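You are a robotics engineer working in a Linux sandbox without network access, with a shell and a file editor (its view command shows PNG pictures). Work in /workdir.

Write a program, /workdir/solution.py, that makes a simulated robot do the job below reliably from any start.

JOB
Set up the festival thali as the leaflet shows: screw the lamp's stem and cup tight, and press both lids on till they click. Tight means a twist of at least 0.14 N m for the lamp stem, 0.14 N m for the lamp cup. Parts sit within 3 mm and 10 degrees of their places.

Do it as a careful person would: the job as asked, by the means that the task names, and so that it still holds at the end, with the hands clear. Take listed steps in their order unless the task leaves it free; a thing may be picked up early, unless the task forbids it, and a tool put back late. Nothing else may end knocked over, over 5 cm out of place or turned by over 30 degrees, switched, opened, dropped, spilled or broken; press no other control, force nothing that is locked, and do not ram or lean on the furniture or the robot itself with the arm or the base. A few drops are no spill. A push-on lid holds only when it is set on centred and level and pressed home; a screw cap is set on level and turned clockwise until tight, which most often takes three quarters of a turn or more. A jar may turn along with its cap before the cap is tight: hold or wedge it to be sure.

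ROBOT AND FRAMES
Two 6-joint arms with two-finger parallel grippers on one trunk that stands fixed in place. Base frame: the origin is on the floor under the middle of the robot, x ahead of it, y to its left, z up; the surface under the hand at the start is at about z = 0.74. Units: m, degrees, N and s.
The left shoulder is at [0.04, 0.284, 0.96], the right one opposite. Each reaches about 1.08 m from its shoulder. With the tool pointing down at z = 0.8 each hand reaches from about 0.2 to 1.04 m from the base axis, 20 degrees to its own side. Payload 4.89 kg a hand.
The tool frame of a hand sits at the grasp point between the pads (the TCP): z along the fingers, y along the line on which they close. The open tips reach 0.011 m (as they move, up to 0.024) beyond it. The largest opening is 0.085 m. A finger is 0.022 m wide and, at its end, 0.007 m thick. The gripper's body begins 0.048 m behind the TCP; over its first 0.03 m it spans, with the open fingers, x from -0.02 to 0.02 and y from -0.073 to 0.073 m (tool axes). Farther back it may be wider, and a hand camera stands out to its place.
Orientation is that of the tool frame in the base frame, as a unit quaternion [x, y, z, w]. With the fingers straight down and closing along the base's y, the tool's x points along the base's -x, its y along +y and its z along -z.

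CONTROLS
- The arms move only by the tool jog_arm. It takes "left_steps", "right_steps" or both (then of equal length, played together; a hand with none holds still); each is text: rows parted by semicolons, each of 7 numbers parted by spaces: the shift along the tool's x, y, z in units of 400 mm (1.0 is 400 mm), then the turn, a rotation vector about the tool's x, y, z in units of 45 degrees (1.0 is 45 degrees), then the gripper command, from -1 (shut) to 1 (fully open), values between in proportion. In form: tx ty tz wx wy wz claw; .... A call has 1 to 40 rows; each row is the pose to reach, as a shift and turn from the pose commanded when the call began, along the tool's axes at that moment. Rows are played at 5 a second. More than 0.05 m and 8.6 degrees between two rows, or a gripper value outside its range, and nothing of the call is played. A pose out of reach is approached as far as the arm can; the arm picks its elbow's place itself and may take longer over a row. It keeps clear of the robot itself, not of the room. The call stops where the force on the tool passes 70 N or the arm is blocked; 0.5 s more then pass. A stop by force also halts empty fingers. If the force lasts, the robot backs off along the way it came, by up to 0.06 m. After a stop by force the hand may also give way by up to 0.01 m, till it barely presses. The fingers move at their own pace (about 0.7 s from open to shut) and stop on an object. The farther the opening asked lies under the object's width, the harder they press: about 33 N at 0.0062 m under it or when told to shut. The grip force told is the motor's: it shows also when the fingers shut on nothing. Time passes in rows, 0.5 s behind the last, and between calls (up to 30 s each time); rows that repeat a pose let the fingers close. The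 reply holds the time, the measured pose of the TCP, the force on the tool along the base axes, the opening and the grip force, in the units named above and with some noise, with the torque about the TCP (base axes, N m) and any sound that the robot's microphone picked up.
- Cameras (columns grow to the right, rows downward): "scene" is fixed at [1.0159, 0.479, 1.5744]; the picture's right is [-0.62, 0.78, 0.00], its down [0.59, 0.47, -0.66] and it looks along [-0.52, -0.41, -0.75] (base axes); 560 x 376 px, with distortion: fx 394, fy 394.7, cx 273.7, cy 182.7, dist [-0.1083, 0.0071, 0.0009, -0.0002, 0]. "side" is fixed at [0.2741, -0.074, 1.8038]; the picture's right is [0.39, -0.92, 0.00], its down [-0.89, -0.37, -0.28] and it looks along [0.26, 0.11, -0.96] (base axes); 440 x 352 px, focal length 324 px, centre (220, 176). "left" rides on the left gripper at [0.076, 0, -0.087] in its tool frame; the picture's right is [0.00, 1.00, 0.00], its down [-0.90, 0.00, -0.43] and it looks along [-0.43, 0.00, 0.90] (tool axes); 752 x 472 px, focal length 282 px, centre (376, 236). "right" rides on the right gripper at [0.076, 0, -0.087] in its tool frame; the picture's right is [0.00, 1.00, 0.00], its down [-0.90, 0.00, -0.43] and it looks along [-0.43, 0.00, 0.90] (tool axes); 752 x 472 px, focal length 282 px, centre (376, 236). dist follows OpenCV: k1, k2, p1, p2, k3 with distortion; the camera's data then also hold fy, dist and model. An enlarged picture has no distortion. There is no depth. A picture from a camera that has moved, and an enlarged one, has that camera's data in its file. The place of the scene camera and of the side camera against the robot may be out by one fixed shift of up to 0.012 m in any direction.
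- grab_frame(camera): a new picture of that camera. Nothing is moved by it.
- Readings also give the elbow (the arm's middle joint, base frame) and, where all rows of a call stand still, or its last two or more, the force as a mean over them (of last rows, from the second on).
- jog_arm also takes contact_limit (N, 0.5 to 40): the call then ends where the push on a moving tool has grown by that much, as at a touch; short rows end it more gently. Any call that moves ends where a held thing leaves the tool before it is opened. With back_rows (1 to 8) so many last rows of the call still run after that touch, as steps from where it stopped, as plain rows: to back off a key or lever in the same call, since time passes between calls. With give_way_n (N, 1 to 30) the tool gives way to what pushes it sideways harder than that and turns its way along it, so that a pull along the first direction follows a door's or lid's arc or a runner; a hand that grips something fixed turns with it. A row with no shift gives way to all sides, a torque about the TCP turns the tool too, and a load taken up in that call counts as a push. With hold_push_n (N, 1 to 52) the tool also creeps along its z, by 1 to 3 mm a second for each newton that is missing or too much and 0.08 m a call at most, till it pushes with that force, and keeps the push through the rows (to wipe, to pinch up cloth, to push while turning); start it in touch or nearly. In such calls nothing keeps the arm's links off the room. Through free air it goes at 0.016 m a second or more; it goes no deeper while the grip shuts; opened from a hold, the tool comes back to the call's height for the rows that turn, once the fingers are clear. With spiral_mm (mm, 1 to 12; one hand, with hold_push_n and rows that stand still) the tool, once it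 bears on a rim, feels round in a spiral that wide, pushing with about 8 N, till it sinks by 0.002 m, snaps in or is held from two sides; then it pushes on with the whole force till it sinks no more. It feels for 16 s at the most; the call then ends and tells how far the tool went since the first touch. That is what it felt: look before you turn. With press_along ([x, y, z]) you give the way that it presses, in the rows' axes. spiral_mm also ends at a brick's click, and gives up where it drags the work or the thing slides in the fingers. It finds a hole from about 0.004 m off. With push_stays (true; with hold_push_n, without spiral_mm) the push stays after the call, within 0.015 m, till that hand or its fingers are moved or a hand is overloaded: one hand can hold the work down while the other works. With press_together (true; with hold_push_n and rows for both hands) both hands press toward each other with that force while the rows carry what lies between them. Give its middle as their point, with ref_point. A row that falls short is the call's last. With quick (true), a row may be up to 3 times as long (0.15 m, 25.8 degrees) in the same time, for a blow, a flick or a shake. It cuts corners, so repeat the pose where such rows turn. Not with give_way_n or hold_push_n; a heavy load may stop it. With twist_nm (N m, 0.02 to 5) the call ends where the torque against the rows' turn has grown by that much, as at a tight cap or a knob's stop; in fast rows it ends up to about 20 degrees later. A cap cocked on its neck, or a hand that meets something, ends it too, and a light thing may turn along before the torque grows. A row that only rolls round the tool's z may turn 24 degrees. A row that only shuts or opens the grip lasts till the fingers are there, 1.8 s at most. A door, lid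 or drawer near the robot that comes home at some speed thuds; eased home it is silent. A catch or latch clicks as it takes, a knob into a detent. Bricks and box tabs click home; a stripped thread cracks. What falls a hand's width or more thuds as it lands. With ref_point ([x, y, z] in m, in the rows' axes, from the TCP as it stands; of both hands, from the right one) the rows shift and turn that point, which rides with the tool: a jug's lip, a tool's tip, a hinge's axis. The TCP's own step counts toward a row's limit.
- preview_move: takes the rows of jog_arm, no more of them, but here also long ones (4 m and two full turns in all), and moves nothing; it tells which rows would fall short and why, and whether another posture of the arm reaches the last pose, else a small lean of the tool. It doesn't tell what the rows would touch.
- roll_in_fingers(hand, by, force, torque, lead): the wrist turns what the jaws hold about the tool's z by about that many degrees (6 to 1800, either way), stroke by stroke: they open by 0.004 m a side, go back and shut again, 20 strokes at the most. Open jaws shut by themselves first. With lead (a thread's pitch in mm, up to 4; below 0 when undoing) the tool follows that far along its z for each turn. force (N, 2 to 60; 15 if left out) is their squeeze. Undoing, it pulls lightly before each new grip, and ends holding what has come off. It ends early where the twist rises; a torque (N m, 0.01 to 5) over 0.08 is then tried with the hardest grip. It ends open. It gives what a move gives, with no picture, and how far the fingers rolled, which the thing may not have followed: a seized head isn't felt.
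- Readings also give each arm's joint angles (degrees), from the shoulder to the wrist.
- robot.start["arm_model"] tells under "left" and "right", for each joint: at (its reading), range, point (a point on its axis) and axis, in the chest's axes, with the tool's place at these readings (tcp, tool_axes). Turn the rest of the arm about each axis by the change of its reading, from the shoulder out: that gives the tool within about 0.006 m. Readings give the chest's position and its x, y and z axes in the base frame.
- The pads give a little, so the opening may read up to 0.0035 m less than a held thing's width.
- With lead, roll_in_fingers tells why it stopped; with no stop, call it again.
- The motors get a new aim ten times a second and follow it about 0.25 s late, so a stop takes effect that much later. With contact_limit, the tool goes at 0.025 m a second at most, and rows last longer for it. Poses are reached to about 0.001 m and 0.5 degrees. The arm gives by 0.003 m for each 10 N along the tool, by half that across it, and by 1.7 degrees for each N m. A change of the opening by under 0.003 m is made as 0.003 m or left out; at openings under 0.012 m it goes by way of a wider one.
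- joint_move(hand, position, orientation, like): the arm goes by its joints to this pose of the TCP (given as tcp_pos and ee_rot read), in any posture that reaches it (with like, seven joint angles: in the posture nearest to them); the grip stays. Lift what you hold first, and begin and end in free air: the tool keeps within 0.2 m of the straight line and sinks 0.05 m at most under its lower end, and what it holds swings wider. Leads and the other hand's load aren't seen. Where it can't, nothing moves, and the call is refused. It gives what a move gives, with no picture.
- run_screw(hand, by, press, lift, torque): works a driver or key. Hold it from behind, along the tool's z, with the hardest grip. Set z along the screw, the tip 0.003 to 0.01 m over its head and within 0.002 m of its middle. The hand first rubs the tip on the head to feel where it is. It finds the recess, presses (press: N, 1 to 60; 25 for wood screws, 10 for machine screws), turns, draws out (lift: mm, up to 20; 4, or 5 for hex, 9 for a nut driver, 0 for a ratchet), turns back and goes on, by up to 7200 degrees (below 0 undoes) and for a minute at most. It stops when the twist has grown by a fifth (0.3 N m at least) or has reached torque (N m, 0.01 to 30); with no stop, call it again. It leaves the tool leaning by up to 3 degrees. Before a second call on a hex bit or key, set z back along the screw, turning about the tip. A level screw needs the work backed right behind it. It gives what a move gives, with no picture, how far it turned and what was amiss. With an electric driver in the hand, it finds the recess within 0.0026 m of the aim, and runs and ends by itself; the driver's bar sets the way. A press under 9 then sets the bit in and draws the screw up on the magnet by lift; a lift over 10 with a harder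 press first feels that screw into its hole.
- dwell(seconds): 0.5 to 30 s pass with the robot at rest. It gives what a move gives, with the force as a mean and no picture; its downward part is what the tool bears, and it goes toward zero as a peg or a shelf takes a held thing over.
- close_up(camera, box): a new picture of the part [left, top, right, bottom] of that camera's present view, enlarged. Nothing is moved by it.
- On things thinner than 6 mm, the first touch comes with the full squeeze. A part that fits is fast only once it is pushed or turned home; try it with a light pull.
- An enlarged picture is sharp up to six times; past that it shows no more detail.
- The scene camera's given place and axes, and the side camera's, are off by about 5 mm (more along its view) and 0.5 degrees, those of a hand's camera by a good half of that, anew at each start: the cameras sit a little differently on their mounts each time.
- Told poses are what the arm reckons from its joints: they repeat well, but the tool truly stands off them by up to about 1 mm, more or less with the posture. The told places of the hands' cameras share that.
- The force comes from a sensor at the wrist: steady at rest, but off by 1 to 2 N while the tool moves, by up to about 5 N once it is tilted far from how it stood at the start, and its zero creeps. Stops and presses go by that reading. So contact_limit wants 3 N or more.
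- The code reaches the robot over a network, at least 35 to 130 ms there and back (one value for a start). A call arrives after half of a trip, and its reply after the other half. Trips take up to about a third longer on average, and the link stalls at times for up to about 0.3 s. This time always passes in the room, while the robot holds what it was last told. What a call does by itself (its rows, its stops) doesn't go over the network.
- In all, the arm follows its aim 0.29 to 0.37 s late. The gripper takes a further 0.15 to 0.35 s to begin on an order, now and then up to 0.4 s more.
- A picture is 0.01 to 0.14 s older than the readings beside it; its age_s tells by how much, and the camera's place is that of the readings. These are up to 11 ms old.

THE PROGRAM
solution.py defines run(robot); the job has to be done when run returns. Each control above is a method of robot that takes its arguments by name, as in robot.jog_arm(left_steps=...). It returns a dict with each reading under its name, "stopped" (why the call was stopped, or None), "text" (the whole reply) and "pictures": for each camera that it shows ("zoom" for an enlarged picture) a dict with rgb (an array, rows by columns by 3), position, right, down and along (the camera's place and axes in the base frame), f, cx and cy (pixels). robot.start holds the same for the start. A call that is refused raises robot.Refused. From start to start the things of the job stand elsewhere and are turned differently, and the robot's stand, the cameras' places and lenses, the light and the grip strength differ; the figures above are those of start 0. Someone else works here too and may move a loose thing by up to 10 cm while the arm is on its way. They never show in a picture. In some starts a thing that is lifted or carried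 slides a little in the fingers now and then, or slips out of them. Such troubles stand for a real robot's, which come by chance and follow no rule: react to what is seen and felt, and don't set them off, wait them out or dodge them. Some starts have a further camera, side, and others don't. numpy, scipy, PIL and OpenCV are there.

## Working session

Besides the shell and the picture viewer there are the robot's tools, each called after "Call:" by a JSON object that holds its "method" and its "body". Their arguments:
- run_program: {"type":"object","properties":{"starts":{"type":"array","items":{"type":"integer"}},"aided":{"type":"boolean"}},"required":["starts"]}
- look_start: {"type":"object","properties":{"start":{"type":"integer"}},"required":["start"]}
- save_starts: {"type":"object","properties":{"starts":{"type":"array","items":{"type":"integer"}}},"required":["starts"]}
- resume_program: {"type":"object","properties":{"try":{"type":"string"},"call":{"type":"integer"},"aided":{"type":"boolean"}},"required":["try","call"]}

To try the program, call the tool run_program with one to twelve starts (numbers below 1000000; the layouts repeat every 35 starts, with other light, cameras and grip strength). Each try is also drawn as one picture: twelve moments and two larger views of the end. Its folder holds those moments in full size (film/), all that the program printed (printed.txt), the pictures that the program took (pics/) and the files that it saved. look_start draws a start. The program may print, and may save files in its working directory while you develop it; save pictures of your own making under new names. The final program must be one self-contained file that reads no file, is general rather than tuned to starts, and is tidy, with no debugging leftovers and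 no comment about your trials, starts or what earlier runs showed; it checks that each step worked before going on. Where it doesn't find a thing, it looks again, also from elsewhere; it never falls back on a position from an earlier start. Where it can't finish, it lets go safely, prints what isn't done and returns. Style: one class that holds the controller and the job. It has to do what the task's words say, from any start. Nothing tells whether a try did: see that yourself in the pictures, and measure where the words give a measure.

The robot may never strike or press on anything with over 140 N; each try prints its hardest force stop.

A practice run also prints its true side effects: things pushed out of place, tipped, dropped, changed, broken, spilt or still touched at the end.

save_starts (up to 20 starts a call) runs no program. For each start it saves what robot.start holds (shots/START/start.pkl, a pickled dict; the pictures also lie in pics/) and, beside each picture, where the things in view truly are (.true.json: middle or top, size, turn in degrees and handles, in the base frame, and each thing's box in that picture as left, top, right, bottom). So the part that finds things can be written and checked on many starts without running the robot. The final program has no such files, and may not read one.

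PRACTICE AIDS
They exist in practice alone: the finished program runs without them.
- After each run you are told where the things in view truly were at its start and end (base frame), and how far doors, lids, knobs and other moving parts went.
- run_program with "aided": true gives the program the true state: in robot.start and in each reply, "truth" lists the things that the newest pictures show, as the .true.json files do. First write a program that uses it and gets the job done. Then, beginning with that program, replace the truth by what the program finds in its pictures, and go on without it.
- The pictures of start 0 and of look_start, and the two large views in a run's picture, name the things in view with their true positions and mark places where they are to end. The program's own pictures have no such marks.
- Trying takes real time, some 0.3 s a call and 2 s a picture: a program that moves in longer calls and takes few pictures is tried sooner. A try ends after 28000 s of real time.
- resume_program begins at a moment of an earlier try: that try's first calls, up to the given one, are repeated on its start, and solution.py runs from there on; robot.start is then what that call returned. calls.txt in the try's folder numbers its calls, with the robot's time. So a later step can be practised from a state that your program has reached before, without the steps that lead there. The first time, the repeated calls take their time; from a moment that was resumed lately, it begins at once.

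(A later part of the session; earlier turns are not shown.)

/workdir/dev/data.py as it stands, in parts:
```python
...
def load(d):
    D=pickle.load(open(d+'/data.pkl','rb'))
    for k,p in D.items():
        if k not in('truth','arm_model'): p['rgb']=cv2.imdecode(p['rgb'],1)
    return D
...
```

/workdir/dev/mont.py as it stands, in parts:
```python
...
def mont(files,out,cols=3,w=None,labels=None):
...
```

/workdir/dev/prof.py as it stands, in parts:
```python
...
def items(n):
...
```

```bash
cd /workdir && for f in dev/xlib.py dev/t1.py dev/t2.py dev/t3.py dev/vis.py dev/rec.py dev/prop.py dev/cal.py dev/data.py dev/mont.py; do echo "#### $f"; cat $f; done
```

```text
#### dev/xlib.py
_a=np.radians(25.45)
MOUNT=pose_of([.0768,0,-.0861],np.array([[0,1,0],[-np.cos(_a),0,-np.sin(_a)],[-np.sin(_a),0,np.cos(_a)]]).T)
np.set_printoptions(precision=2,suppress=True,linewidth=200)
def mkview(x,h,p):
    R=Rotation.from_matrix(np.stack([p['right'],p['down'],p['along']],1)).as_matrix()
    cam=pose_of(p['position'],R)
    return SimpleNamespace(rgb=p['rgb'].astype(np.float32),f=p['f'],centre=np.array([p['cx']-.5,p['cy']-.5]),camera=cam@x.corr[h],tool=pose_of(*x.pose(h)),opening=x.last[h+'_gripper_width'])
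def look(x,h,c,r): return mkview(x,h,zoom(x,h,c,r))
def calibrate(x,h,C):
    x.corr[h]=np.eye(4); vs=[]
    for az,el in ((0,88),(70,60),(-70,60)):
        p,R=view_pose(C,az,el,0.30,17); x.move(h,p,R,step=.048,ang=8.4,hold=2); vs.append(look(x,h,C,.13))
    c=np.array([C[0],C[1],.753])
    fits=[fit_plate(v,pose_of(c),np.arange(-2,3,1.),.012,True) for v in vs]
    x.corr[h],plate,rms=solve_mount(vs,[f[0] for f in fits]); return plate
def locate(v,n,c,count=6):
    sh=shape_of(n)
    co=focus(v,c,.058,.0006); fi=focus(v,c,.058,.0003)
    ps=distinct(sweep(co,sh,any_attitude(co,sh,c),.008),sh,count)
    ps=[refine([co],sh,p,(.0015,.001,.0007)) for p in ps]
    p=max(ps,key=lambda p:edge_support(co,sh,p,spread=.0006))
    p=refine([fi],sh,p,(.0007,.0004,.0004))
    return p,edge_support(fi,sh,p)
def track(v,n,pose,free=range(6)):
    sh=shape_of(n); c=apply(pose,sh.middle)
    co=focus(v,c,.05,.0005); fi=focus(v,c,.05,.00025)
    pose=sweep(co,sh,[(pose,[0])],.006)[0][1]
    pose=refine([co],sh,pose,(.001,.0007),free); pose=refine([fi],sh,pose,(.0005,.0003),free)
    return pose,edge_support(fi,sh,pose)
def go(x,h,T,**k): return x.move(h,T[:3,3],T[:3,:3],**k)
def tool(x,h): return pose_of(*x.pose(h))
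def say(tag,o,h):
    t=o['text']; 
    print(tag,np.array(o[h+'_tcp_pos'])*1e3,'F',np.array(o[h+'_wrist_force']),'T',o[h+'_ft_torque'],'w',o[h+'_gripper_width'],o[h+'_finger_force'],'j7',o[h+'_joint angles'][6],'|',o['stopped'])
def tail(o): return o['text'].split('chest axes')[1].split('\n',1)[1:]
def spin(x,h,deg,dz=0,step=20,hold=1,**k):
    n=int(np.ceil(abs(deg)/step))
    rows=[[0,0,dz*min(i,n)/n/.4,0,0,deg*min(i,n)/n/45,x.grip[h]] for i in range(1,n+1+hold)]
    return x.keep(x.r.jog_arm(**{h+'_steps':';'.join(' '.join('%.5f'%v for v in r) for r in rows)},**k))
def tr(robot,*names):
    g=robot.grab_frame(camera='scene'); return [(t['name'],t['centre'],t['yaw'],t['tilt']) for t in g['truth'] if t['name'] in names]
#### dev/t1.py
def run(robot):
    x=X(robot); x.corr={}; h='left'
    T={t['name']:t for t in robot.start['truth']}; C=np.array(T['thali plate']['centre'])
    x.move('right',[0.42,-0.40,1.08],down(0),step=.048)
    plate=calibrate(x,h,C); print('plate',plate[:3,3]*1e3)
    c=np.array(T['lamp stem']['centre'])
    x.move(h,[c[0],c[1],.87],down(0),hold=2)
    P,s=locate(look(x,h,c,.052),'stem',c); print('stem',P[:3,3]*1e3,P[:3,2],s)
    a=P[:3,2]; y=unit(np.cross(a,UP)); n=np.cross(y,a)
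    z=-unit(a+n)
    if np.cross(y,z)[2]<0: y=-y
    G=pose_of(apply(P,[0,0,.032]),np.column_stack([np.cross(y,z),y,z]))
    G=shifted(G,-z*.012)
    go(x,h,shifted(G,[0,0,.1]),width=.05,hold=1); go(x,h,shifted(G,-z*.04),hold=1)
    say('down',go(x,h,G,contact_limit=6),h)
    say('shut',go(x,h,G,width=.015,hold=5),h)
    go(x,h,shifted(G,[0,0,.06]),hold=2)
    held=inverse(G)@P; v=look(x,h,tool(x,h)[:3,3]+z*.01,.05); Q,s=track(v,'stem',v.tool@held); held2=inverse(v.tool)@Q
    print('held',held[:3,3]*1e3,held[:3,2],held2[:3,3]*1e3,held2[:3,2],s)
    spot=np.array([C[0]-.05,C[1]+.2,.749])
    R=swing(Q[:3,2],UP)@v.tool[:3,:3]; R=turn(UP,-bearing(R[:,2])-20)@R
    D=pose_of(spot-R@held2[:3,3],R)
    go(x,h,shifted(D,[0,0,.06]),hold=1); go(x,h,shifted(D,[0,0,.006]),hold=1)
    say('set',go(x,h,shifted(D,[0,0,-.003]),step=.001,contact_limit=4),h); print(D[:3,3]*1e3)
    go(x,h,tool(x,h),width=.05,hold=4); go(x,h,shifted(tool(x,h),-R[:,2]*.06))
    x.move(h,spot+[0,0,.12],down(0),hold=2)
    P,s=track(look(x,h,spot+[0,0,.03],.052),'stem',pose_of(spot)); print('stood',P[:3,3]*1e3,P[:3,2],s)
    G=pose_of(P[:3,3]+[0,0,.023+tip_reach(.028)],down(0))
    go(x,h,shifted(G,[0,0,.05]),hold=1); go(x,h,G,hold=1,step=.02); say('shut',go(x,h,G,width=.015,hold=5),h)
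    go(x,h,shifted(G,[0,0,.05]),hold=2)
    held=inverse(G)@P; v=look(x,h,apply(tool(x,h)@held,[0,0,.03]),.05); Q,s=track(v,'stem',v.tool@held); held2=inverse(v.tool)@Q
    print('held',held[:3,3]*1e3,held[:3,2],held2[:3,3]*1e3,held2[:3,2],s)
    S=apply(plate,[-.086,0,0]); D=pose_of(S-down(0)@held[:3,3],down(0))
    go(x,h,shifted(D,[0,0,.05]),hold=2)
    pl,s=fit_plate(look(x,h,C,.14),plate,[0],.003,blockers=[(shape_of('stem'),tool(x,h)@held)]); print('plate near',pl[:3,3]*1e3,bearing(pl[:3,0]),tilt_of(pl),s)
    go(x,h,shifted(D,[0,0,.014]),hold=2); go(x,h,shifted(D,[0,0,.014]),hold=1); print(D[:3,3]*1e3)
    o=go(x,h,shifted(D,[0,0,-.002]),step=.001,contact_limit=5); say('touch',o,h); print(o['text'])
    o=robot.grab_frame(camera=h)
    o=x.keep(robot.roll_in_fingers(hand=h,by=900,force=30,torque=0.2,lead=1)); say('roll',o,h); print(o['text'])
    x.move(h,tool(x,h)[:3,3]+[0,0,.08],width=.06,hold=1)
    o=robot.grab_frame(camera=h)
    print([t for t in o['truth'] if t['name'] in('lamp stem','thali plate')])
#### dev/t2.py
def run(robot):
    x=X(robot); x.corr={'left':np.eye(4)}; h='left'
    x.grip[h]=.0415/.085*2-1
    spin(x,h,-140)
    go(x,h,tool(x,h),width=.015,hold=5)
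    o=spin(x,h,320,dz=.0009,twist_nm=.1); say('a',o,h)
    go(x,h,tool(x,h),width=.0415,hold=3); spin(x,h,-320); go(x,h,tool(x,h),width=.015,hold=5)
    o=spin(x,h,120,dz=.0003,twist_nm=.1); say('a',o,h)
    a=440
    for k in range(45):
        o=spin(x,h,6 if k<10 else 3,hold=3); a+=6 if k<10 else 3
        print(a,o['left_joint angles'][6],o['left_ft_torque'][2],o['left_wrist_force'],tail(o),tr(robot,'lamp stem','thali plate') if k%6==0 or o['left_ft_torque'][2]>.3 else '')
        if o['left_ft_torque'][2]>1.5: break
#### dev/t3.py
TN={'stem':'lamp stem','cup':'lamp cup','bowl':'sweet bowl','rice pot':'rice pot','powder pot':'powder pot','laddoo':'laddoo sweet','rice lid':'rice pot lid','powder lid':'powder pot lid','bell':'hand bell','urn':'copper urn','tea light':'tea light','crown':'leaf crown','coconut':'model coconut'}
def run(robot):
    x=X(robot); x.corr={}
    x.grip['left']=0
    x.move('left',tool(x,'left')[:3,3]+[0,0,.15]); x.move('left',[.5,.4,1.05],down(0),width=.085)
    def truth(n=None):
        T={}
        for c in ('scene','left','right'):
            T.update({t['name']:t for t in robot.grab_frame(camera=c)['truth']})
            if n and TN[n] in T: return T[TN[n]]
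        return T
    C=np.array([.685,.121,.757]); plate={}
    for h,sg in(('right',-1),('left',1)):
        plate[h]=calibrate(x,h,C); print(plate[h][:3,3]*1e3,bearing(plate[h][:3,0])); x.move(h,[.5,.12+sg*.4,1.05],down(0),step=.048)
    def job(n,seat,z,tipz,w,sq,yaw,lim=4,extra=.003,gyaw=None):
        t=truth(n); c=np.array(t['centre']); h='left' if c[1]>.12 else 'right'; sh=shape_of(n); sg=1 if h=='left' else -1
        o='right' if h=='left' else 'left'
        if abs(tool(x,o)[1,3]-.12)<.3: x.move(o,[.5,.12-sg*.4,1.05],down(0),step=.048)
        gy=yaw if gyaw is None else gyaw
        x.move(h,[c[0],c[1],.95],down(gy),width=min(.085,w+.016),step=.048); x.move(h,[c[0],c[1],.87],down(gy),hold=2)
        P,s=track(look(x,h,c,.052),n,pose_of([c[0],c[1],t['foot_top_z'][0]],turn(UP,t['yaw'])))
        print('==',n,P[:3,3]*1e3,round(tilt_of(P),1),round(s,2),t['centre'],t['foot_top_z'],t['yaw'],round(bearing(P[:3,0])))
        if n=='crown': gy=(t['yaw']+90+36)%72-36
        P=pose_of([P[0,3],P[1,3],t['foot_top_z'][0]],turn(UP,bearing(P[:3,0])))
        G=pose_of(P[:3,3]+[0,0,tipz+tip_reach(w)],down(gy))
        go(x,h,shifted(G,[0,0,.04]),hold=1); go(x,h,G,hold=2,step=.02); say('shut',go(x,h,tool(x,h),width=max(0,w-sq),hold=6),h)
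        held=inverse(tool(x,h))@P
        go(x,h,shifted(G,[0,0,.13]),hold=2)
        v=look(x,h,apply(tool(x,h)@held,sh.middle),.05); Q,s=track(v,n,v.tool@held); held2=inverse(v.tool)@Q
        print('held',held[:3,3]*1e3,held2[:3,3]*1e3,held2[:3,2],round(s,2))
        S=apply(plate[h],.086*heading(seat)+z*UP); R=down(yaw)
        if n=='crown':
            held=held2; R=swing((R@held[:3,:3])[:,2],UP)@R; R=turn(UP,(-90-bearing((R@held[:3,:3])[:,0])+36)%72-36)@R
        D=pose_of(S-R@held[:3,3],R)
        go(x,h,pose_of([*D[:2,3],max(D[2,3]+.04,G[2,3]+.13)],R),step=.03); go(x,h,shifted(D,[0,0,.018]),hold=2); go(x,h,shifted(D,[0,0,.016]),hold=2)
        o=go(x,h,shifted(D,[0,0,-extra]),step=.001,contact_limit=lim); print('left over',(tool(x,h)[:3,3]-D[:3,3])*1e3,o[h+'_wrist_force'],bool(o['stopped']),tail(o)[0][:60] if tail(o) else '')
        if n=='cup':
            for i in range(2):
                o=x.keep(robot.roll_in_fingers(hand=h,by=1800,force=30,torque=.08,lead=1)); say('roll',o,h); print(tail(o))
                if o['stopped']: break
            go(x,h,tool(x,h),width=.03,hold=5)
            for k in range(15):
                o=spin(x,h,3,hold=3); print(o[h+'_ft_torque'][2],end=' ')
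                if o[h+'_ft_torque'][2]>.23: break
        if 'lid' in n:
            for f in (10,20,30,40,50):
                o=spin(x,h,1e-3,hold=9,hold_push_n=f); print(f,(tool(x,h)[:3,3]-D[:3,3])*1e3,o[h+'_wrist_force'],tail(o))
                if 'click' in o['text']: break
        go(x,h,tool(x,h),width=min(.085,w+(.004 if n=='coconut' else .01)),hold=5)
        x.move(h,tool(x,h)[:3,3]+[0,0,.06],step=.02); x.move(h,[*tool(x,h)[:2,3],.97],down(0)); t=truth(n); print('end',t['centre'],t['foot_top_z'],t['tilt'],t['yaw'],'want',S*1e3)
    job('cup',180,.0522,.009,.0476,.015,0)
    job('bowl',-60,0,.012,.055,.015,30)
    job('rice pot',-120,0,.010,.04,.015,-30)
    job('powder pot',120,0,.010,.04,.015,30)
    job('laddoo',-60,.008,.015,.0355,.0025,30,extra=0)
    job('rice lid',-120,.026,.0145,.0136,.015,-30)
    job('powder lid',120,.026,.0145,.0136,.015,30)
    job('bell',60,0,.052,.015,.015,-30)
    job('urn',0,0,.018,.056,.015,0)
    job('tea light',180,.0653,.0075,.038,.003,0)
    job('crown',0,.049,.015,.052,.004,0)
    job('coconut',0,.063,.023,.0346,.01,0,extra=0)
    for h,sg in(('right',-1),('left',1)): x.move(h,[.5,.12+sg*.4,1.05],down(0),step=.048)
#### dev/vis.py
import sys,glob
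sys.path.insert(0,'/workdir/dev')
for _f in sorted(glob.glob('/workdir/src/[a-f]_*.py')): exec(compile(open(_f).read(),_f,'exec'))
from data import *
from mont import mont
TN={'stem':'lamp stem','cup':'lamp cup','bowl':'sweet bowl','rice pot':'rice pot','powder pot':'powder pot','laddoo':'laddoo sweet','rice lid':'rice pot lid','powder lid':'powder pot lid','bell':'hand bell','urn':'copper urn','tea light':'tea light','crown':'leaf crown','coconut':'model coconut'}
_a=np.radians(25.45)
MOUNT=pose_of([.0768,0,-.0861],np.array([[0,1,0],[-np.cos(_a),0,-np.sin(_a)],[-np.sin(_a),0,np.cos(_a)]]).T)
def mkview(p,corr=np.eye(4),opening=.085,ref=None):
    R=Rotation.from_matrix(np.stack([p['right'],p['down'],p['along']],1)).as_matrix()
    cam=pose_of(p['position'],R)
    return SimpleNamespace(rgb=p['rgb'].astype(np.float32),f=p['f'],centre=np.array([p['cx']-.5,p['cy']-.5]),camera=cam@corr,tool=cam@inverse(MOUNT),opening=opening,board_colour=ref,inside=np.pad(np.ones((466,746),np.float32),3))
def overlay(view,shape,pose,blockers=(),zoom=1,spread=.0004):
    im=np.clip(view.rgb,0,255).astype(np.uint8); im=cv2.resize(im,None,fx=zoom,fy=zoom,interpolation=cv2.INTER_CUBIC)
    e=model_edges(view,shape,pose,blockers)
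    if len(e[0])==0: return im
    px,ac=pixels_and_normals(view,pose,e[0],e[1]); off,tr=match_edges(view,px,ac,spread/view.grain)
    for u,t in zip(px,tr): cv2.circle(im,tuple(np.round(((u+.5)*zoom-.5)*16).astype(int)),14,(0,255,255) if t>.4 else (255,0,255),-1,cv2.LINE_AA,4)
    return im
#### dev/rec.py
from vis import *
from fitall import truth_of
import time
C=pickle.load(open('corr.pkl','rb')); rng=np.random.default_rng(0); ims=[]; Q=[]
for d in dirs():
    D=load(d); c=np.array(D['truth']['green project board']['centre']); c[2]=.749
    g=np.array([[x,y,0] for x in np.linspace(-.14,.14,15) for y in np.r_[-.38:-.15:12j,.15:.38:12j]])+c
    ref={}
    for h in('left','right'):
        v=mkview(D[h+'_survey'],C[d,h]); a=sample(v.rgb,project(v,g)); ref[h]=np.median(a[a.sum(1)>0],0)
    def ground(p): return .74+.009*(abs(p[:,:2]-c[:2])<BOARD_SIZE[:2]/2-.001).all(1)
    for n in TN:
        s='%s %-10s'%(d[-2:],n); V={}
        for k in('near_','far_'):
            p=D.get(k+TN[n])
            if p is not None: V[k]=mkview(p,C[d,p['hand']],ref=ref[p['hand']]); V[k+'t']=truth_of(p,n,D)
        for ks in(['near_'],['far_'],['near_','far_']):
            if not all(k in V for k in ks): continue
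            t=V[ks[0]+'t']; cc=np.array(t['centre'])
            if len(ks)>1 and np.linalg.norm(cc-V['far_t']['centre'])>.002: continue
            t0=time.time(); sh=shape_of(n); b=recognise([V[k] for k in ks],sh,cc+rng.uniform(-.005,.005,3),ground)
            e=(apply(b.pose,sh.middle)-cc)*1e3; ok=np.linalg.norm(e)<(5.5 if n=='crown' else 4.5) and abs(tilt_of(b.pose)-t['tilt'])<5 
            s+=' |%4.1f %3.0f/%3d %.2f %.1f %.2f%s'%(np.linalg.norm(e),tilt_of(b.pose),t['tilt'],b.edges,b.paint,b.evidence,' ' if ok else '*'); Q.append((b.edges,b.paint))
            if not ok: ims.append(overlay(focus(V[ks[0]],cc,.045,.0003),sh,b.pose))
        if '*' in s: print(s,'%.1fs'%(time.time()-t0))
print(np.percentile(Q,[0,2,10,50],axis=0).round(2).T)
if ims: mont(ims[:15],'/tmp/m.png',5,300)
#### dev/prop.py
from vis import *
import time
C=pickle.load(open('corr.pkl','rb')); ims=[]
for d in dirs():
    D=load(d); T=D['truth']; c=np.array(T['thali plate']['centre']); c[2]=.749
    V=[]
    for h,k in(('left','_survey'),('right','_survey'),('left','_over')):
        v=mkview(D[h+k],C[d,h]); v.rgb=cv2.GaussianBlur(v.rgb,(0,0),.6); V.append(with_edges(v,.0018))
    t0=time.time(); B,sb=fit_outline(V,board_outline(),pose_of(c),.04,np.arange(-4,4.1,1)); t1=time.time()
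    E,se=fit_outline(V,easel_outline(),pose_of(c+[.32,0,-.009]),.11,np.arange(-24,25,2)); L=T.get('thali leaflet')
    print(d[-2:],((B[:3,3]-T['green project board']['centre'])*1e3).round(1),round(bearing(B[:3,0]),2),round(sb,2),'| easel',((E[:3,3]-L['centre'])*1e3).round(1)[:2],round(bearing(E[:3,0])-90-L['yaw'],1),round(se,2),'%.1f %.1f'%(t1-t0,time.time()-t1))
    g=np.array([[x,y,0] for x in np.linspace(-.14,.14,15) for y in np.r_[-.38:-.15:12j,.15:.38:12j]])+c
    for v in V[:2]:
        a=sample(v.rgb,project(v,g)); v.board_colour=np.median(a[a.sum(1)>0],0)
        o=paint_maps(v); fg=np.clip(o[:-2].max(0)-o[-2:].max(0),0,2)/2
        if len(ims)<12: ims+=[np.dstack([fg*255]*3).astype(np.uint8)[:330]]
mont(ims[:9],'/tmp/m.png',3,500)
#### dev/cal.py
from vis import *
import time,os
C=pickle.load(open('/workdir/dev/corr.pkl','rb')) if os.path.exists('/workdir/dev/corr.pkl') and len(sys.argv)<2 else {}
for d in dirs():
    if (d,'left') in C: continue
    D=load(d); c=np.array(D['truth']['thali plate']['centre']); c[2]=.753
    for h in('left','right'):
        vs=[mkview(D[h+'_cal%d'%i]) for i in range(3)]
        t=time.time()
        fits=[fit_plate(v,pose_of(c),np.arange(-2,3,1.),.012,True) for v in vs]
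        corr,plate,rms=solve_mount(vs,[f[0] for f in fits])
        C[d,h]=corr
        print(d[-7:],h,np.round((plate[:3,3]-c)*1e3,2),round(bearing(plate[:3,0]),2),np.round(corr[:3,3]*1e3,2),np.round(Rotation.from_matrix(corr[:3,:3]).as_rotvec(degrees=True),2),[round(f[1],2) for f in fits],'%.2fmm'%(rms*300),'%.1fs'%(time.time()-t))
pickle.dump(C,open('/workdir/dev/corr.pkl','wb'))
#### dev/data.py
import pickle,cv2,glob,numpy as np
def load(d):
    D=pickle.load(open(d+'/data.pkl','rb'))
    for k,p in D.items():
        if k not in('truth','arm_model'): p['rgb']=cv2.imdecode(p['rgb'],1)
    return D
def dirs(): return sorted(x[:-9] for x in glob.glob('/workdir/runs/*/data.pkl'))
#### dev/mont.py
import sys
from PIL import Image, ImageDraw
def mont(files,out,cols=3,w=None,labels=None):
    ims=[Image.open(f).convert('RGB') if isinstance(f,str) else Image.fromarray(f) for f in files]
    if w: ims=[i.resize((w,int(i.height*w/i.width)),Image.LANCZOS) for i in ims]
    W=max(i.width for i in ims);H=max(i.height for i in ims)
    rows=(len(ims)+cols-1)//cols
    M=Image.new('RGB',(W*cols,H*rows))
    for k,i in enumerate(ims):
        M.paste(i,(k%cols*W,k//cols*H))
        l=labels[k] if labels else (files[k][-28:] if isinstance(files[k],str) else str(k))
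        ImageDraw.Draw(M).text((k%cols*W+3,k//cols*H+3),l,fill=(0,255,255))
    M.save(out)
if __name__=='__main__':
    mont(sys.argv[4:],sys.argv[1],int(sys.argv[2]),int(sys.argv[3]) or None)
```

View /workdir/start0/pics/000_scene.png

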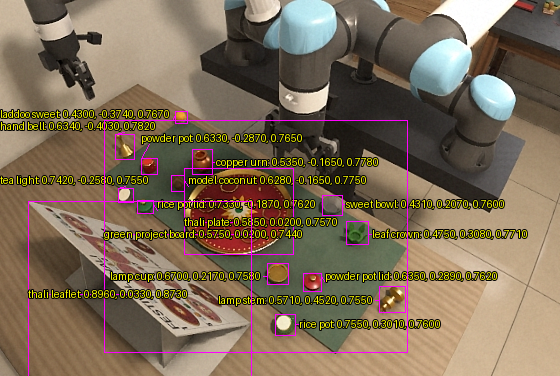

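```bash
cd /workdir && ls runs/011_start21 runs/011_start21/film runs/007_start37 && tail -30 runs/011_start21/calls.txt | cut -c1-220; python3 -c "
import pickle
s=pickle.load(open('shots/0/start.pkl','rb'))
print(s.keys())
import pprint
pprint.pprint(s['arm_model']['left'],width=200,compact=True)
pprint.pprint(s['arm_model']['right'],width=200,compact=True)
print({k:(v if k!='rgb' else v.shape) for k,v in s['pictures']['left'].items()})
"
```

```text
runs/007_start37:
calls.txt
data.pkl
film
film.png
pics
printed.txt
solution.py

runs/011_start21:
calls.txt
film
film.png
pics
printed.txt
solution.py

runs/011_start21/film:
00_54s.png
01_180s.png
02_204s.png
03_347s.png
04_393s.png
05_419s.png
06_457s.png
07_496s.png
08_541s.png
09_599s.png
10_625s.png
11_687s.png
252 638.4 s jog_arm
253 638.5 s close_up
254 640.9 s jog_arm
255 642.4 s jog_arm
256 643.6 s jog_arm
257 648.2 s jog_arm
258 650.4 s jog_arm
259 651.7 s jog_arm
260 652.7 s jog_arm
261 652.7 s grab_frame
262 652.8 s grab_frame
263 655.9 s jog_arm
264 658.9 s jog_arm
265 661.4 s jog_arm
266 661.4 s close_up
267 662.5 s jog_arm
268 664.2 s jog_arm
269 666.8 s jog_arm
270 668.6 s jog_arm
271 668.7 s close_up
272 671.2 s jog_arm
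273 672.6 s jog_arm
274 673.8 s jog_arm
275 677.7 s jog_arm
276 680.1 s jog_arm
277 681.4 s jog_arm
278 682.4 s jog_arm
279 682.4 s grab_frame
280 685.6 s jog_arm
281 686.5 s jog_arm
dict_keys(['stopped', 'text', 'clock', 'left_tcp_pos', 'left_ee_rot', 'left_wrist_force', 'left_ft_torque', 'left_gripper_width', 'left_finger_force', 'left_joint angles', 'left_elbow', 'right_tcp_pos', 'right_ee_rot', 'right_wrist_force', 'right_ft_torque', 'right_gripper_width', 'right_finger_force', 'right_joint angles', 'right_elbow', 'chest position', 'chest axes', 'pictures', 'arm_model'])
{'at': [8.5, 10.32, 0.0, 92.73, 103.03, 89.96, 8.52],
 'axis': [[0.0, 0.0, -1.0], [0.1478, 0.989, 0.0], [0.0, 0.0, 0.0], [0.1478, 0.989, 0.0], [-0.1478, -0.989, 0.0], [0.989, -0.1478, -0.0004], [0.0005, 0.0006, 1.0]],
 'point': [[0.06, 0.42, 0.0], [0.0396, 0.2835, 0.0], [0.0396, 0.2835, 0.0], [0.1343, 0.4018, 0.4181], [0.512, 0.3454, 0.3296], [0.4932, 0.2198, 0.3296], [0.592, 0.2049, 0.2295]],
 'range': [[-170.0, 170.0], [-95.0, 112.0], [0.0, 0.0], [2.0, 164.0], [-66.0, 273.0], [-170.0, 170.0], [-175.0, 175.0]],
 'slides': [False, False, False, False, False, False, False],
 'tcp': [0.592, 0.2048, 0.0875],
 'tool_axes': [[-1.0, -0.0004, 0.0005], [-0.0004, 1.0, -0.0006], [-0.0005, -0.0006, -1.0]]}
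{'at': [-8.98, 19.26, 0.0, 84.27, 103.59, 90.01, -8.85],
 'axis': [[0.0, 0.0, 1.0], [0.1561, 0.9877, 0.0], [0.0, 0.0, 0.0], [0.1561, 0.9877, 0.0], [-0.1561, -0.9877, 0.0], [-0.9877, 0.1561, -0.001], [0.0009, -0.0003, -1.0]],
 'point': [[0.06, -0.42, 0.0], [0.0815, -0.2837, 0.0], [0.0815, -0.2837, 0.0], [0.1996, -0.435, 0.4012], [0.576, -0.4945, 0.3095], [0.5958, -0.369, 0.3095], [0.6947, -0.3847, 0.2096]],
 'range': [[-170.0, 170.0], [-95.0, 112.0], [0.0, 0.0], [2.0, 164.0], [-66.0, 273.0], [-170.0, 170.0], [-175.0, 175.0]],
 'slides': [False, False, False, False, False, False, False],
 'tcp': [0.6949, -0.3847, 0.0676],
 'tool_axes': [[-1.0, 0.0023, -0.0009], [0.0023, 1.0, -0.0003], [0.0009, -0.0003, -1.0]]}
{'position': array([0.5152, 0.2055, 1.1336]), 'right': array([-8.0e-04,  1.0e+00, -1.3e-03]), 'down': array([0.9032, 0.0014, 0.4292]), 'along': array([ 4.292e-01, -9.000e-04, -9.032e-01]), 'f': 282.4, 'cx': 376.0, 'cy': 236.0, 'age_s': 0.129, 'rgb': (472, 752, 3)}
```

```bash
cd /workdir/dev && python3 -c "
from vis import *
D=load('/workdir/runs/007_start37')
print([k for k in D if not k.startswith(('near','far'))])
ims=[D[k]['rgb'] for k in ('left_over','left_survey','right_survey')]+[D[k]['rgb'] for k in D if 'leaflet' in k and k!='truth'][:1]
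mont(ims,'/tmp/m.png',2)
"; cat lib.py; cat ../runs/011_start21/printed.txt | cut -c1-200 | head -70
```

```text
['left_over', 'leaflet', 'left_cal0', 'left_cal1', 'left_cal2', 'left_survey', 'right_over', 'right_cal0', 'right_cal1', 'right_cal2', 'right_survey', 'truth', 'arm_model']
import numpy as np, cv2, pickle
from scipy.spatial.transform import Rotation as Rot, Slerp
from PIL import Image
def down(yaw=0.0, pitch=0.0):
    R0=np.array([[-1,0,0],[0,1,0],[0,0,-1.]])
    return Rot.from_euler('z',yaw,degrees=True).as_matrix()@Rot.from_euler('y',-pitch,degrees=True).as_matrix()@R0
class X:
    def __init__(s,robot):
        s.r=robot; s.last=robot.start; s.grip={'left':1.,'right':1.}
    def pose(s,h):
        return np.array(s.last[h+'_tcp_pos']),Rot.from_quat(s.last[h+'_ee_rot']).as_matrix()
    def keep(s,o):
        if 'left_tcp_pos' in o: s.last=o
        return o
    def move(s,h,p,R=None,step=0.04,ang=8,width=None,hold=0,**k):
        p0,R0=s.pose(h)
        if R is None: R=R0
        if width is not None: s.grip[h]=width/0.085*2-1
        d=R0.T@(np.array(p)-p0); w=Rot.from_matrix(R0.T@R).as_rotvec(degrees=True)
        n=max(1,int(np.ceil(max(np.linalg.norm(d)/step,np.linalg.norm(w)/ang))))
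        rows=[list(d*min(i,n)/n/0.4)+list(w*min(i,n)/n/45)+[s.grip[h]] for i in range(1,n+1+hold)]
        return s.keep(s.r.jog_arm(**{h+'_steps':';'.join(' '.join('%.5f'%v for v in r) for r in rows)},**k))
def save(pic,name):
    Image.fromarray(pic['rgb']).save(name+'.png')
    pickle.dump(pic,open(name+'.pkl','wb'))
CAM_P=np.array([0.076,0,-0.087])
def proj(pic,P):
    d=np.asarray(P)-pic['position']; z=d@pic['along']
    return np.stack([pic['cx']+pic['f']*(d@pic['right'])/z,pic['cy']+pic['f']*(d@pic['down'])/z],-1)
def view_pose(T,az,el,dist,off=8):
    R=down(az,90-25.4-el+off)
    a=np.radians(az);e=np.radians(el)
    c=np.array(T)-dist*np.array([np.cos(a)*np.cos(e),np.sin(a)*np.cos(e),-np.sin(e)])
    return c-R@CAM_P,R
def zoom(x,h,T,rad):
    p,R=x.pose(h)
    pic=dict(position=p+R@CAM_P,right=R@[0,1,0],down=R@[-0.903,0,-0.429],along=R@[-0.429,0,0.903],f=282.4,cx=376,cy=236)
    u=proj(pic,T); r=rad*282.4/((np.array(T)-pic['position'])@pic['along'])
    o=x.r.close_up(camera=h,box=[int(max(0,u[0]-r)),int(max(0,u[1]-r)),int(min(752,u[0]+r)),int(min(472,u[1]+r))])
    return o['pictures']['zoom']
[684.2  120.84 753.92] -0.00727710665333186
[684.74 120.76 754.15] 0.03859869415370475
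== cup [717.92 601.03 740.3 ] 0.5 0.95 [0.718, 0.601, 0.75] [0.74, 0.759] 68.0 70
shut [718.  601.4 770.4] F [0.5 0.  1. ] T [-0.06, 0.06, 0.01] w 0.0475 43.6 j7 -26.6 | None
held [ 0.14 -0.37 30.4 ] [-0.31 -0.37 32.02] [-0. -0. -1.] 0.89
left over [-0.38  0.13  3.75] [-0.2, -0.4, -3.0] True stopped in row 14 (left hand): the force on the tool changed
roll [598.  120.9 839. ] F [0.1 0.4 0. ] T [-0.06, 0.01, -0.01] w 0.0703 0.1 j7 -153.0 | None
['fingers rolled: 1070.0\nstrokes: 7']
roll [598.4 121.3 839.5] F [-0.2  0.   0.1] T [0.01, -0.04, -0.01] w 0.0703 0.1 j7 20.5 | the twist at the wrist rose to the torque asked for
['fingers rolled: 362.0\nstrokes: 5\nstopped: the twist at the wrist rose to the torque asked for']
0.18 0.21 0.21 0.22 0.26 end [0.598, 0.121, 0.816] [0.806, 0.825] 0 56.0 want [598.74 120.7  806.35]
== bowl [750.07 492.38 748.91] 0.4 0.89 [0.75, 0.492, 0.76] [0.749, 0.772] 58.0 58
shut [750.7 491.8 781.1] F [0.4 0.4 0.8] T [-0.09, 0.01, 0.02] w 0.054 44.4 j7 12.7 | None
held [ 0.19  1.07 32.09] [ 0.12 -0.47 32.61] [ 0.01 -0.   -1.  ] 0.91
left over [0.11 0.42 4.45] [-0.3, 0.2, 0.5] True stopped in row 15 (left hand): the force on the tool changed
end [0.727, 0.046, 0.765] [0.754, 0.777] 0 57.0 want [727.79  46.31 754.15]
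== rice pot [792.74 310.11 749.96] 0.5 0.79 [0.793, 0.31, 0.765] [0.749, 0.781] -45.0 -44
shut [792.9 310.1 782.5] F [0.2 0.4 0.1] T [-0.05, -0.01, 0.01] w 0.0396 44.0 j7 -32.1 | None
held [ 0.09  0.01 33.5 ] [-0.38 -0.35 34.54] [ 0.01 -0.   -1.  ] 0.83
left over [-0.26 -0.2   4.15] [-1.5, -0.3, 0.3] True stopped in row 16 (left hand): the force on the tool changed
end [0.641, 0.046, 0.77] [0.754, 0.786] 0 -43.0 want [641.79  46.25 754.15]
== powder pot [ 672.17 -230.18  748.62] 0.1 0.87 [0.673, -0.23, 0.765] [0.749, 0.781] -67.0 -68
shut [ 673.  -230.3  781.9] F [-0.1 -0.6  3.3] T [0.01, 0.0, 0.01] w 0.0396 43.9 j7 -24.5 | None
held [ 0.62  0.43 32.9 ] [ 0.2  -0.4  34.26] [ 0.01  0.   -1.  ] 0.83
left over [-0.26  0.54  4.18] [-0.6, -0.2, 1.1] True stopped in row 16 (right hand): the force on the tool change
end [0.642, 0.196, 0.77] [0.754, 0.786] 0 -69.0 want [641.21 195.33 753.92]
== laddoo [ 589.52 -345.34  739.82] 21.3 0.95 [0.584, -0.349, 0.758] [0.74, 0.776] -6.0 -8
shut [ 590.1 -345.1  778.5] F [0.1 0.2 1. ] T [-0.04, -0.01, 0.02] w 0.0355 6.3 j7 -36.6 | None
held [ 0.67 -0.07 38.5 ] [ 1.07 -0.73 38.39] [ 0.31  0.02 -0.95] 0.64
left over [-0.43  0.35  0.38] [0.6, 1.2, 1.3] False 
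end [0.725, 0.045, 0.777] [0.759, 0.795] 0 -8.0 want [727.19  46.36 761.92]
== rice lid [ 650.64 -143.75  748.64] 0.0 0.88 [0.651, -0.144, 0.762] [0.749, 0.775] -160.0 -160
shut [ 650.5 -144.2  787.2] F [ 0.5 -0.3  1.5] T [0.03, 0.04, 0.04] w 0.0139 44.0 j7 43.0 | None
held [ 0.14  0.29 38.2 ] [-0.13 -0.16 38.92] [ 0.01  0.   -1.  ] 0.88
left over [0.34 0.05 1.28] [0.1, 0.1, 1.7] True stopped in row 19 (right hand): the force on the tool change
10 [0.84 0.15 0.98] [-2.0, 0.4, 9.6] []
20 [ 0.74  0.35 -0.12] [-5.0, -0.8, 20.0] ['heard: snap']
30 [ 0.64  0.75 -1.12] [-5.2, -1.8, 30.2] []
40 [ 0.74  1.15 -1.22] [-7.3, -3.1, 40.1] []
50 [ 0.94  1.25 -1.62] [-9.8, -5.0, 50.2] []
end [0.642, 0.047, 0.793] [0.78, 0.806] 0 -160.0 want [641.19  46.37 779.92]
== powder lid [825.18 469.23 748.58] 0.1 0.91 [0.825, 0.469, 0.762] [0.749, 0.775] -96.0 -96
shut [825.7 469.3 787.5] F [-0.4  0.2  0.7] T [-0.03, -0.09, 0.02] w 0.0139 43.9 j7 16.5 | None
held [ 0.71  0.26 38.5 ] [ 0.12 -0.36 39.82] [ 0.   -0.01 -1.  ] 0.81
left over [ 0.06 -0.03  1.35] [0.0, -0.4, 1.6] True stopped in row 18 (left hand): the force on the tool changed
10 [ 0.56 -0.03  0.95] [-1.7, 0.0, 9.8] []
20 [ 0.66  0.27 -0.05] [-4.4, 1.1, 20.9] ['heard: snap']
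30 [ 0.66 -0.13 -0.95] [-4.4, 1.6, 27.7] []
40 [ 0.76 -0.13 -1.35] [-7.2, 2.3, 38.6] []
50 [ 0.96 -0.23 -1.45] [-10.6, 3.4, 51.8] []
end [0.642, 0.195, 0.793] [0.78, 0.806] 0 -105.0 want [641.69 195.21 780.15]
== bell [ 748.25 -120.21  748.23] 0.4 0.82 [0.748, -0.12, 0.787] [0.749, 0.825] -133.0 -133
shut [ 748.  -119.8  825.2] F [-0.5  0.1  1.2] T [-0.05, -0.1, 0.02] w 0.0144 44.2 j7 43.2 | None
held [-0.61 -0.34 76.2 ] [-7.04 -4.9  95.08] [ 0.17 -0.07 -0.98] 0.15
left over [-0.46 -0.01 -3.62] [-0.3, -0.4, 1.1] False 
end [0.758, -0.125, 0.787] [0.749, 0.825] 0 -130.0 want [727.21 195.31 753.92]
== urn [ 746.69 -263.8   748.47] 0.2 0.81 [0.747, -0.264, 0.778] [0.749, 0.807] 164.0 166
shut [ 747.  -263.9  787.6] F [-0.1  0.   1.6] T [-0.03, -0.06, 0.0] w 0.0556 44.2 j7 1.9 | None
held [ 0.31  0.02 38.6 ] [-0.02 -0.08 39.87] [ 0. -0. -1.] 0.78
left over [-0.01 -0.11  3.88] [-0.2, 0.1, -0.8] True stopped in row 16 (right hand): the force on the tool change
end [0.771, 0.12, 0.783] [0.754, 0.812] 0 168.0 want [770.2  120.83 753.92]
== tea light [519.75 -73.94 748.87] 0.8 0.94 [0.52, -0.074, 0.757] [0.749, 0.765] 26.0 27
shut [519.2 -74.  779.3] F [-0.4 -0.3  1.6] T [-0.01, -0.09, 0.01] w 0.0376 8.9 j7 23.4 | None
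held [-0.55 -0.18 30.3 ] [-1.19 -0.28 31.8 ] [ 0.01 -0.   -1.  ] 0.89
left over [ 0.05 -0.03 -0.82] [-0.4, 0.0, 1.7] True stopped in row 19 (right hand): the force on the tool change
end [0.599, 0.121, 0.826] [0.818, 0.834] 0 26.0 want [598.2  120.85 819.22]
== crown [702.95 374.05 748.99] 0.3 0.64 [0.701, 0.376, 0.771] [0.749, 0.792] 150.0 150
shut [702.9 374.4 784.7] F [-0.4 -0.9  0.8] T [0.12, -0.08, 0.01] w 0.0524 16.2 j7 16.2 | None
held [-0.09 -0.16 35.7 ] [-0.45  2.59 37.18] [ 0.01 -0.01 -1.  ] 0.61
left over [ 0.64 -0.69 -0.55] [-0.4, 0.1, 1.7] True stopped in row 19 (left hand): the force on the tool changed
```

View /tmp/m.png

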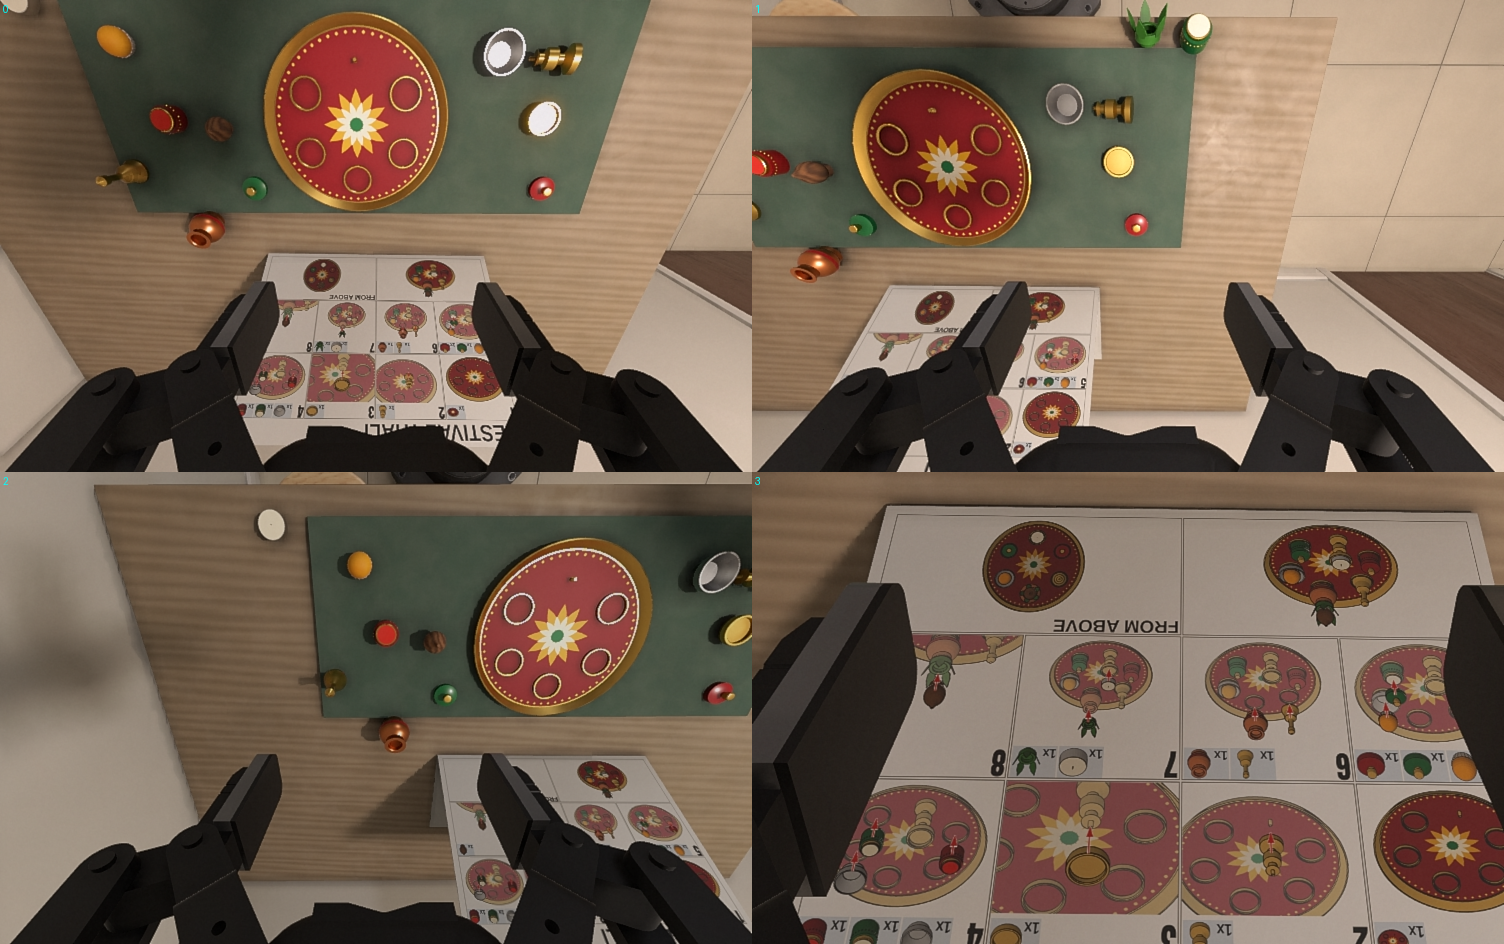

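```bash
cd /workdir/dev && cat > truths.py <<'E'
import json,glob,pickle,numpy as np
def truth(s):
    T={}
    for f in sorted(glob.glob('/workdir/shots/%d/pics/*.true.json'%s)):
        d=json.load(open(f))
        for t in (d if isinstance(d,list) else d.get('things',d)): T[t['name']]=t
    return T
def start(s): return pickle.load(open('/workdir/shots/%d/start.pkl'%s,'rb'))
E
python3 -c "
from truths import *
T=truth(0); print(T['lamp stem']); print(T['thali leaflet']); print(T['leaf crown'])
R=[]
for s in range(35):
    T=truth(s); S=start(s); c=np.array(T['thali plate']['centre'])
    if not np.allclose(S['chest axes'],np.eye(3),atol=.002) or abs(S['chest position'][2]-.96)>.002: print(s,S['chest axes'],S['chest position'])
    for n,t in T.items():
        if n in('thali plate','green project board','thali leaflet'): continue
        p=np.array(t['centre']); b=np.array([.06,.42*np.sign(p[1]-c[1])])
        R.append((round(np.linalg.norm(p[:2]-b),3),s,n,p.tolist(),t.get('tilt')))
R.sort(); print(len(R)); print(*R[:3],*R[-8:],sep='\n')
print(np.array([start(s)['left_tcp_pos']+start(s)['right_tcp_pos'] for s in range(35)]).min(0),np.array([start(s)['left_tcp_pos']+start(s)['right_tcp_pos'] for s in range(35)]).max(0))
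"
```

```text
{'name': 'lamp stem', 'centre': [0.571, 0.452, 0.755], 'size': [0.038, 0.038, 0.06], 'yaw': 69.0, 'tilt': 99, 'foot_top_z': [0.724, 0.787], 'box': [105, 122, 122, 139]}
{'name': 'thali leaflet', 'centre': [0.896, 0.033, 0.873], 'size': [0.42, 0.193, 0.265], 'yaw': -88.0, 'tilt': 0, 'foot_top_z': [0.74, 1.005], 'box': [196, 13, 345, 137]}
{'name': 'leaf crown', 'centre': [0.475, 0.308, 0.771], 'size': [0.053, 0.056, 0.043], 'yaw': 98.0, 'tilt': 0, 'foot_top_z': [0.749, 0.792], 'box': [130, 157, 146, 173]}
455
(np.float64(0.29), 2, 'rice pot', [0.35, 0.414, 0.761], 18)
(np.float64(0.293), 2, 'leaf crown', [0.343, 0.344, 0.762], 49)
(np.float64(0.317), 2, 'tea light', [0.377, -0.43, 0.748], 0)
(np.float64(0.823), 13, 'rice pot', [0.855, 0.209, 0.765], 0)
(np.float64(0.832), 13, 'leaf crown', [0.882, 0.29, 0.771], 0)
(np.float64(0.837), 19, 'rice pot', [0.875, 0.231, 0.756], 0)
(np.float64(0.837), 31, 'laddoo sweet', [0.846, -0.133, 0.767], 0)
(np.float64(0.85), 14, 'laddoo sweet', [0.853, -0.113, 0.767], 0)
(np.float64(0.853), 6, 'rice pot lid', [0.878, -0.178, 0.753], 0)
(np.float64(0.903), 13, 'model coconut', [0.926, -0.165, 0.757], 82)
(np.float64(0.949), 31, 'rice pot lid', [0.986, -0.214, 0.753], 0)
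[ 0.5223  0.0476  0.9835  0.4365 -0.5243  0.9844] [ 0.7005  0.3796  1.0891  0.6948 -0.2108  1.091 ]
```

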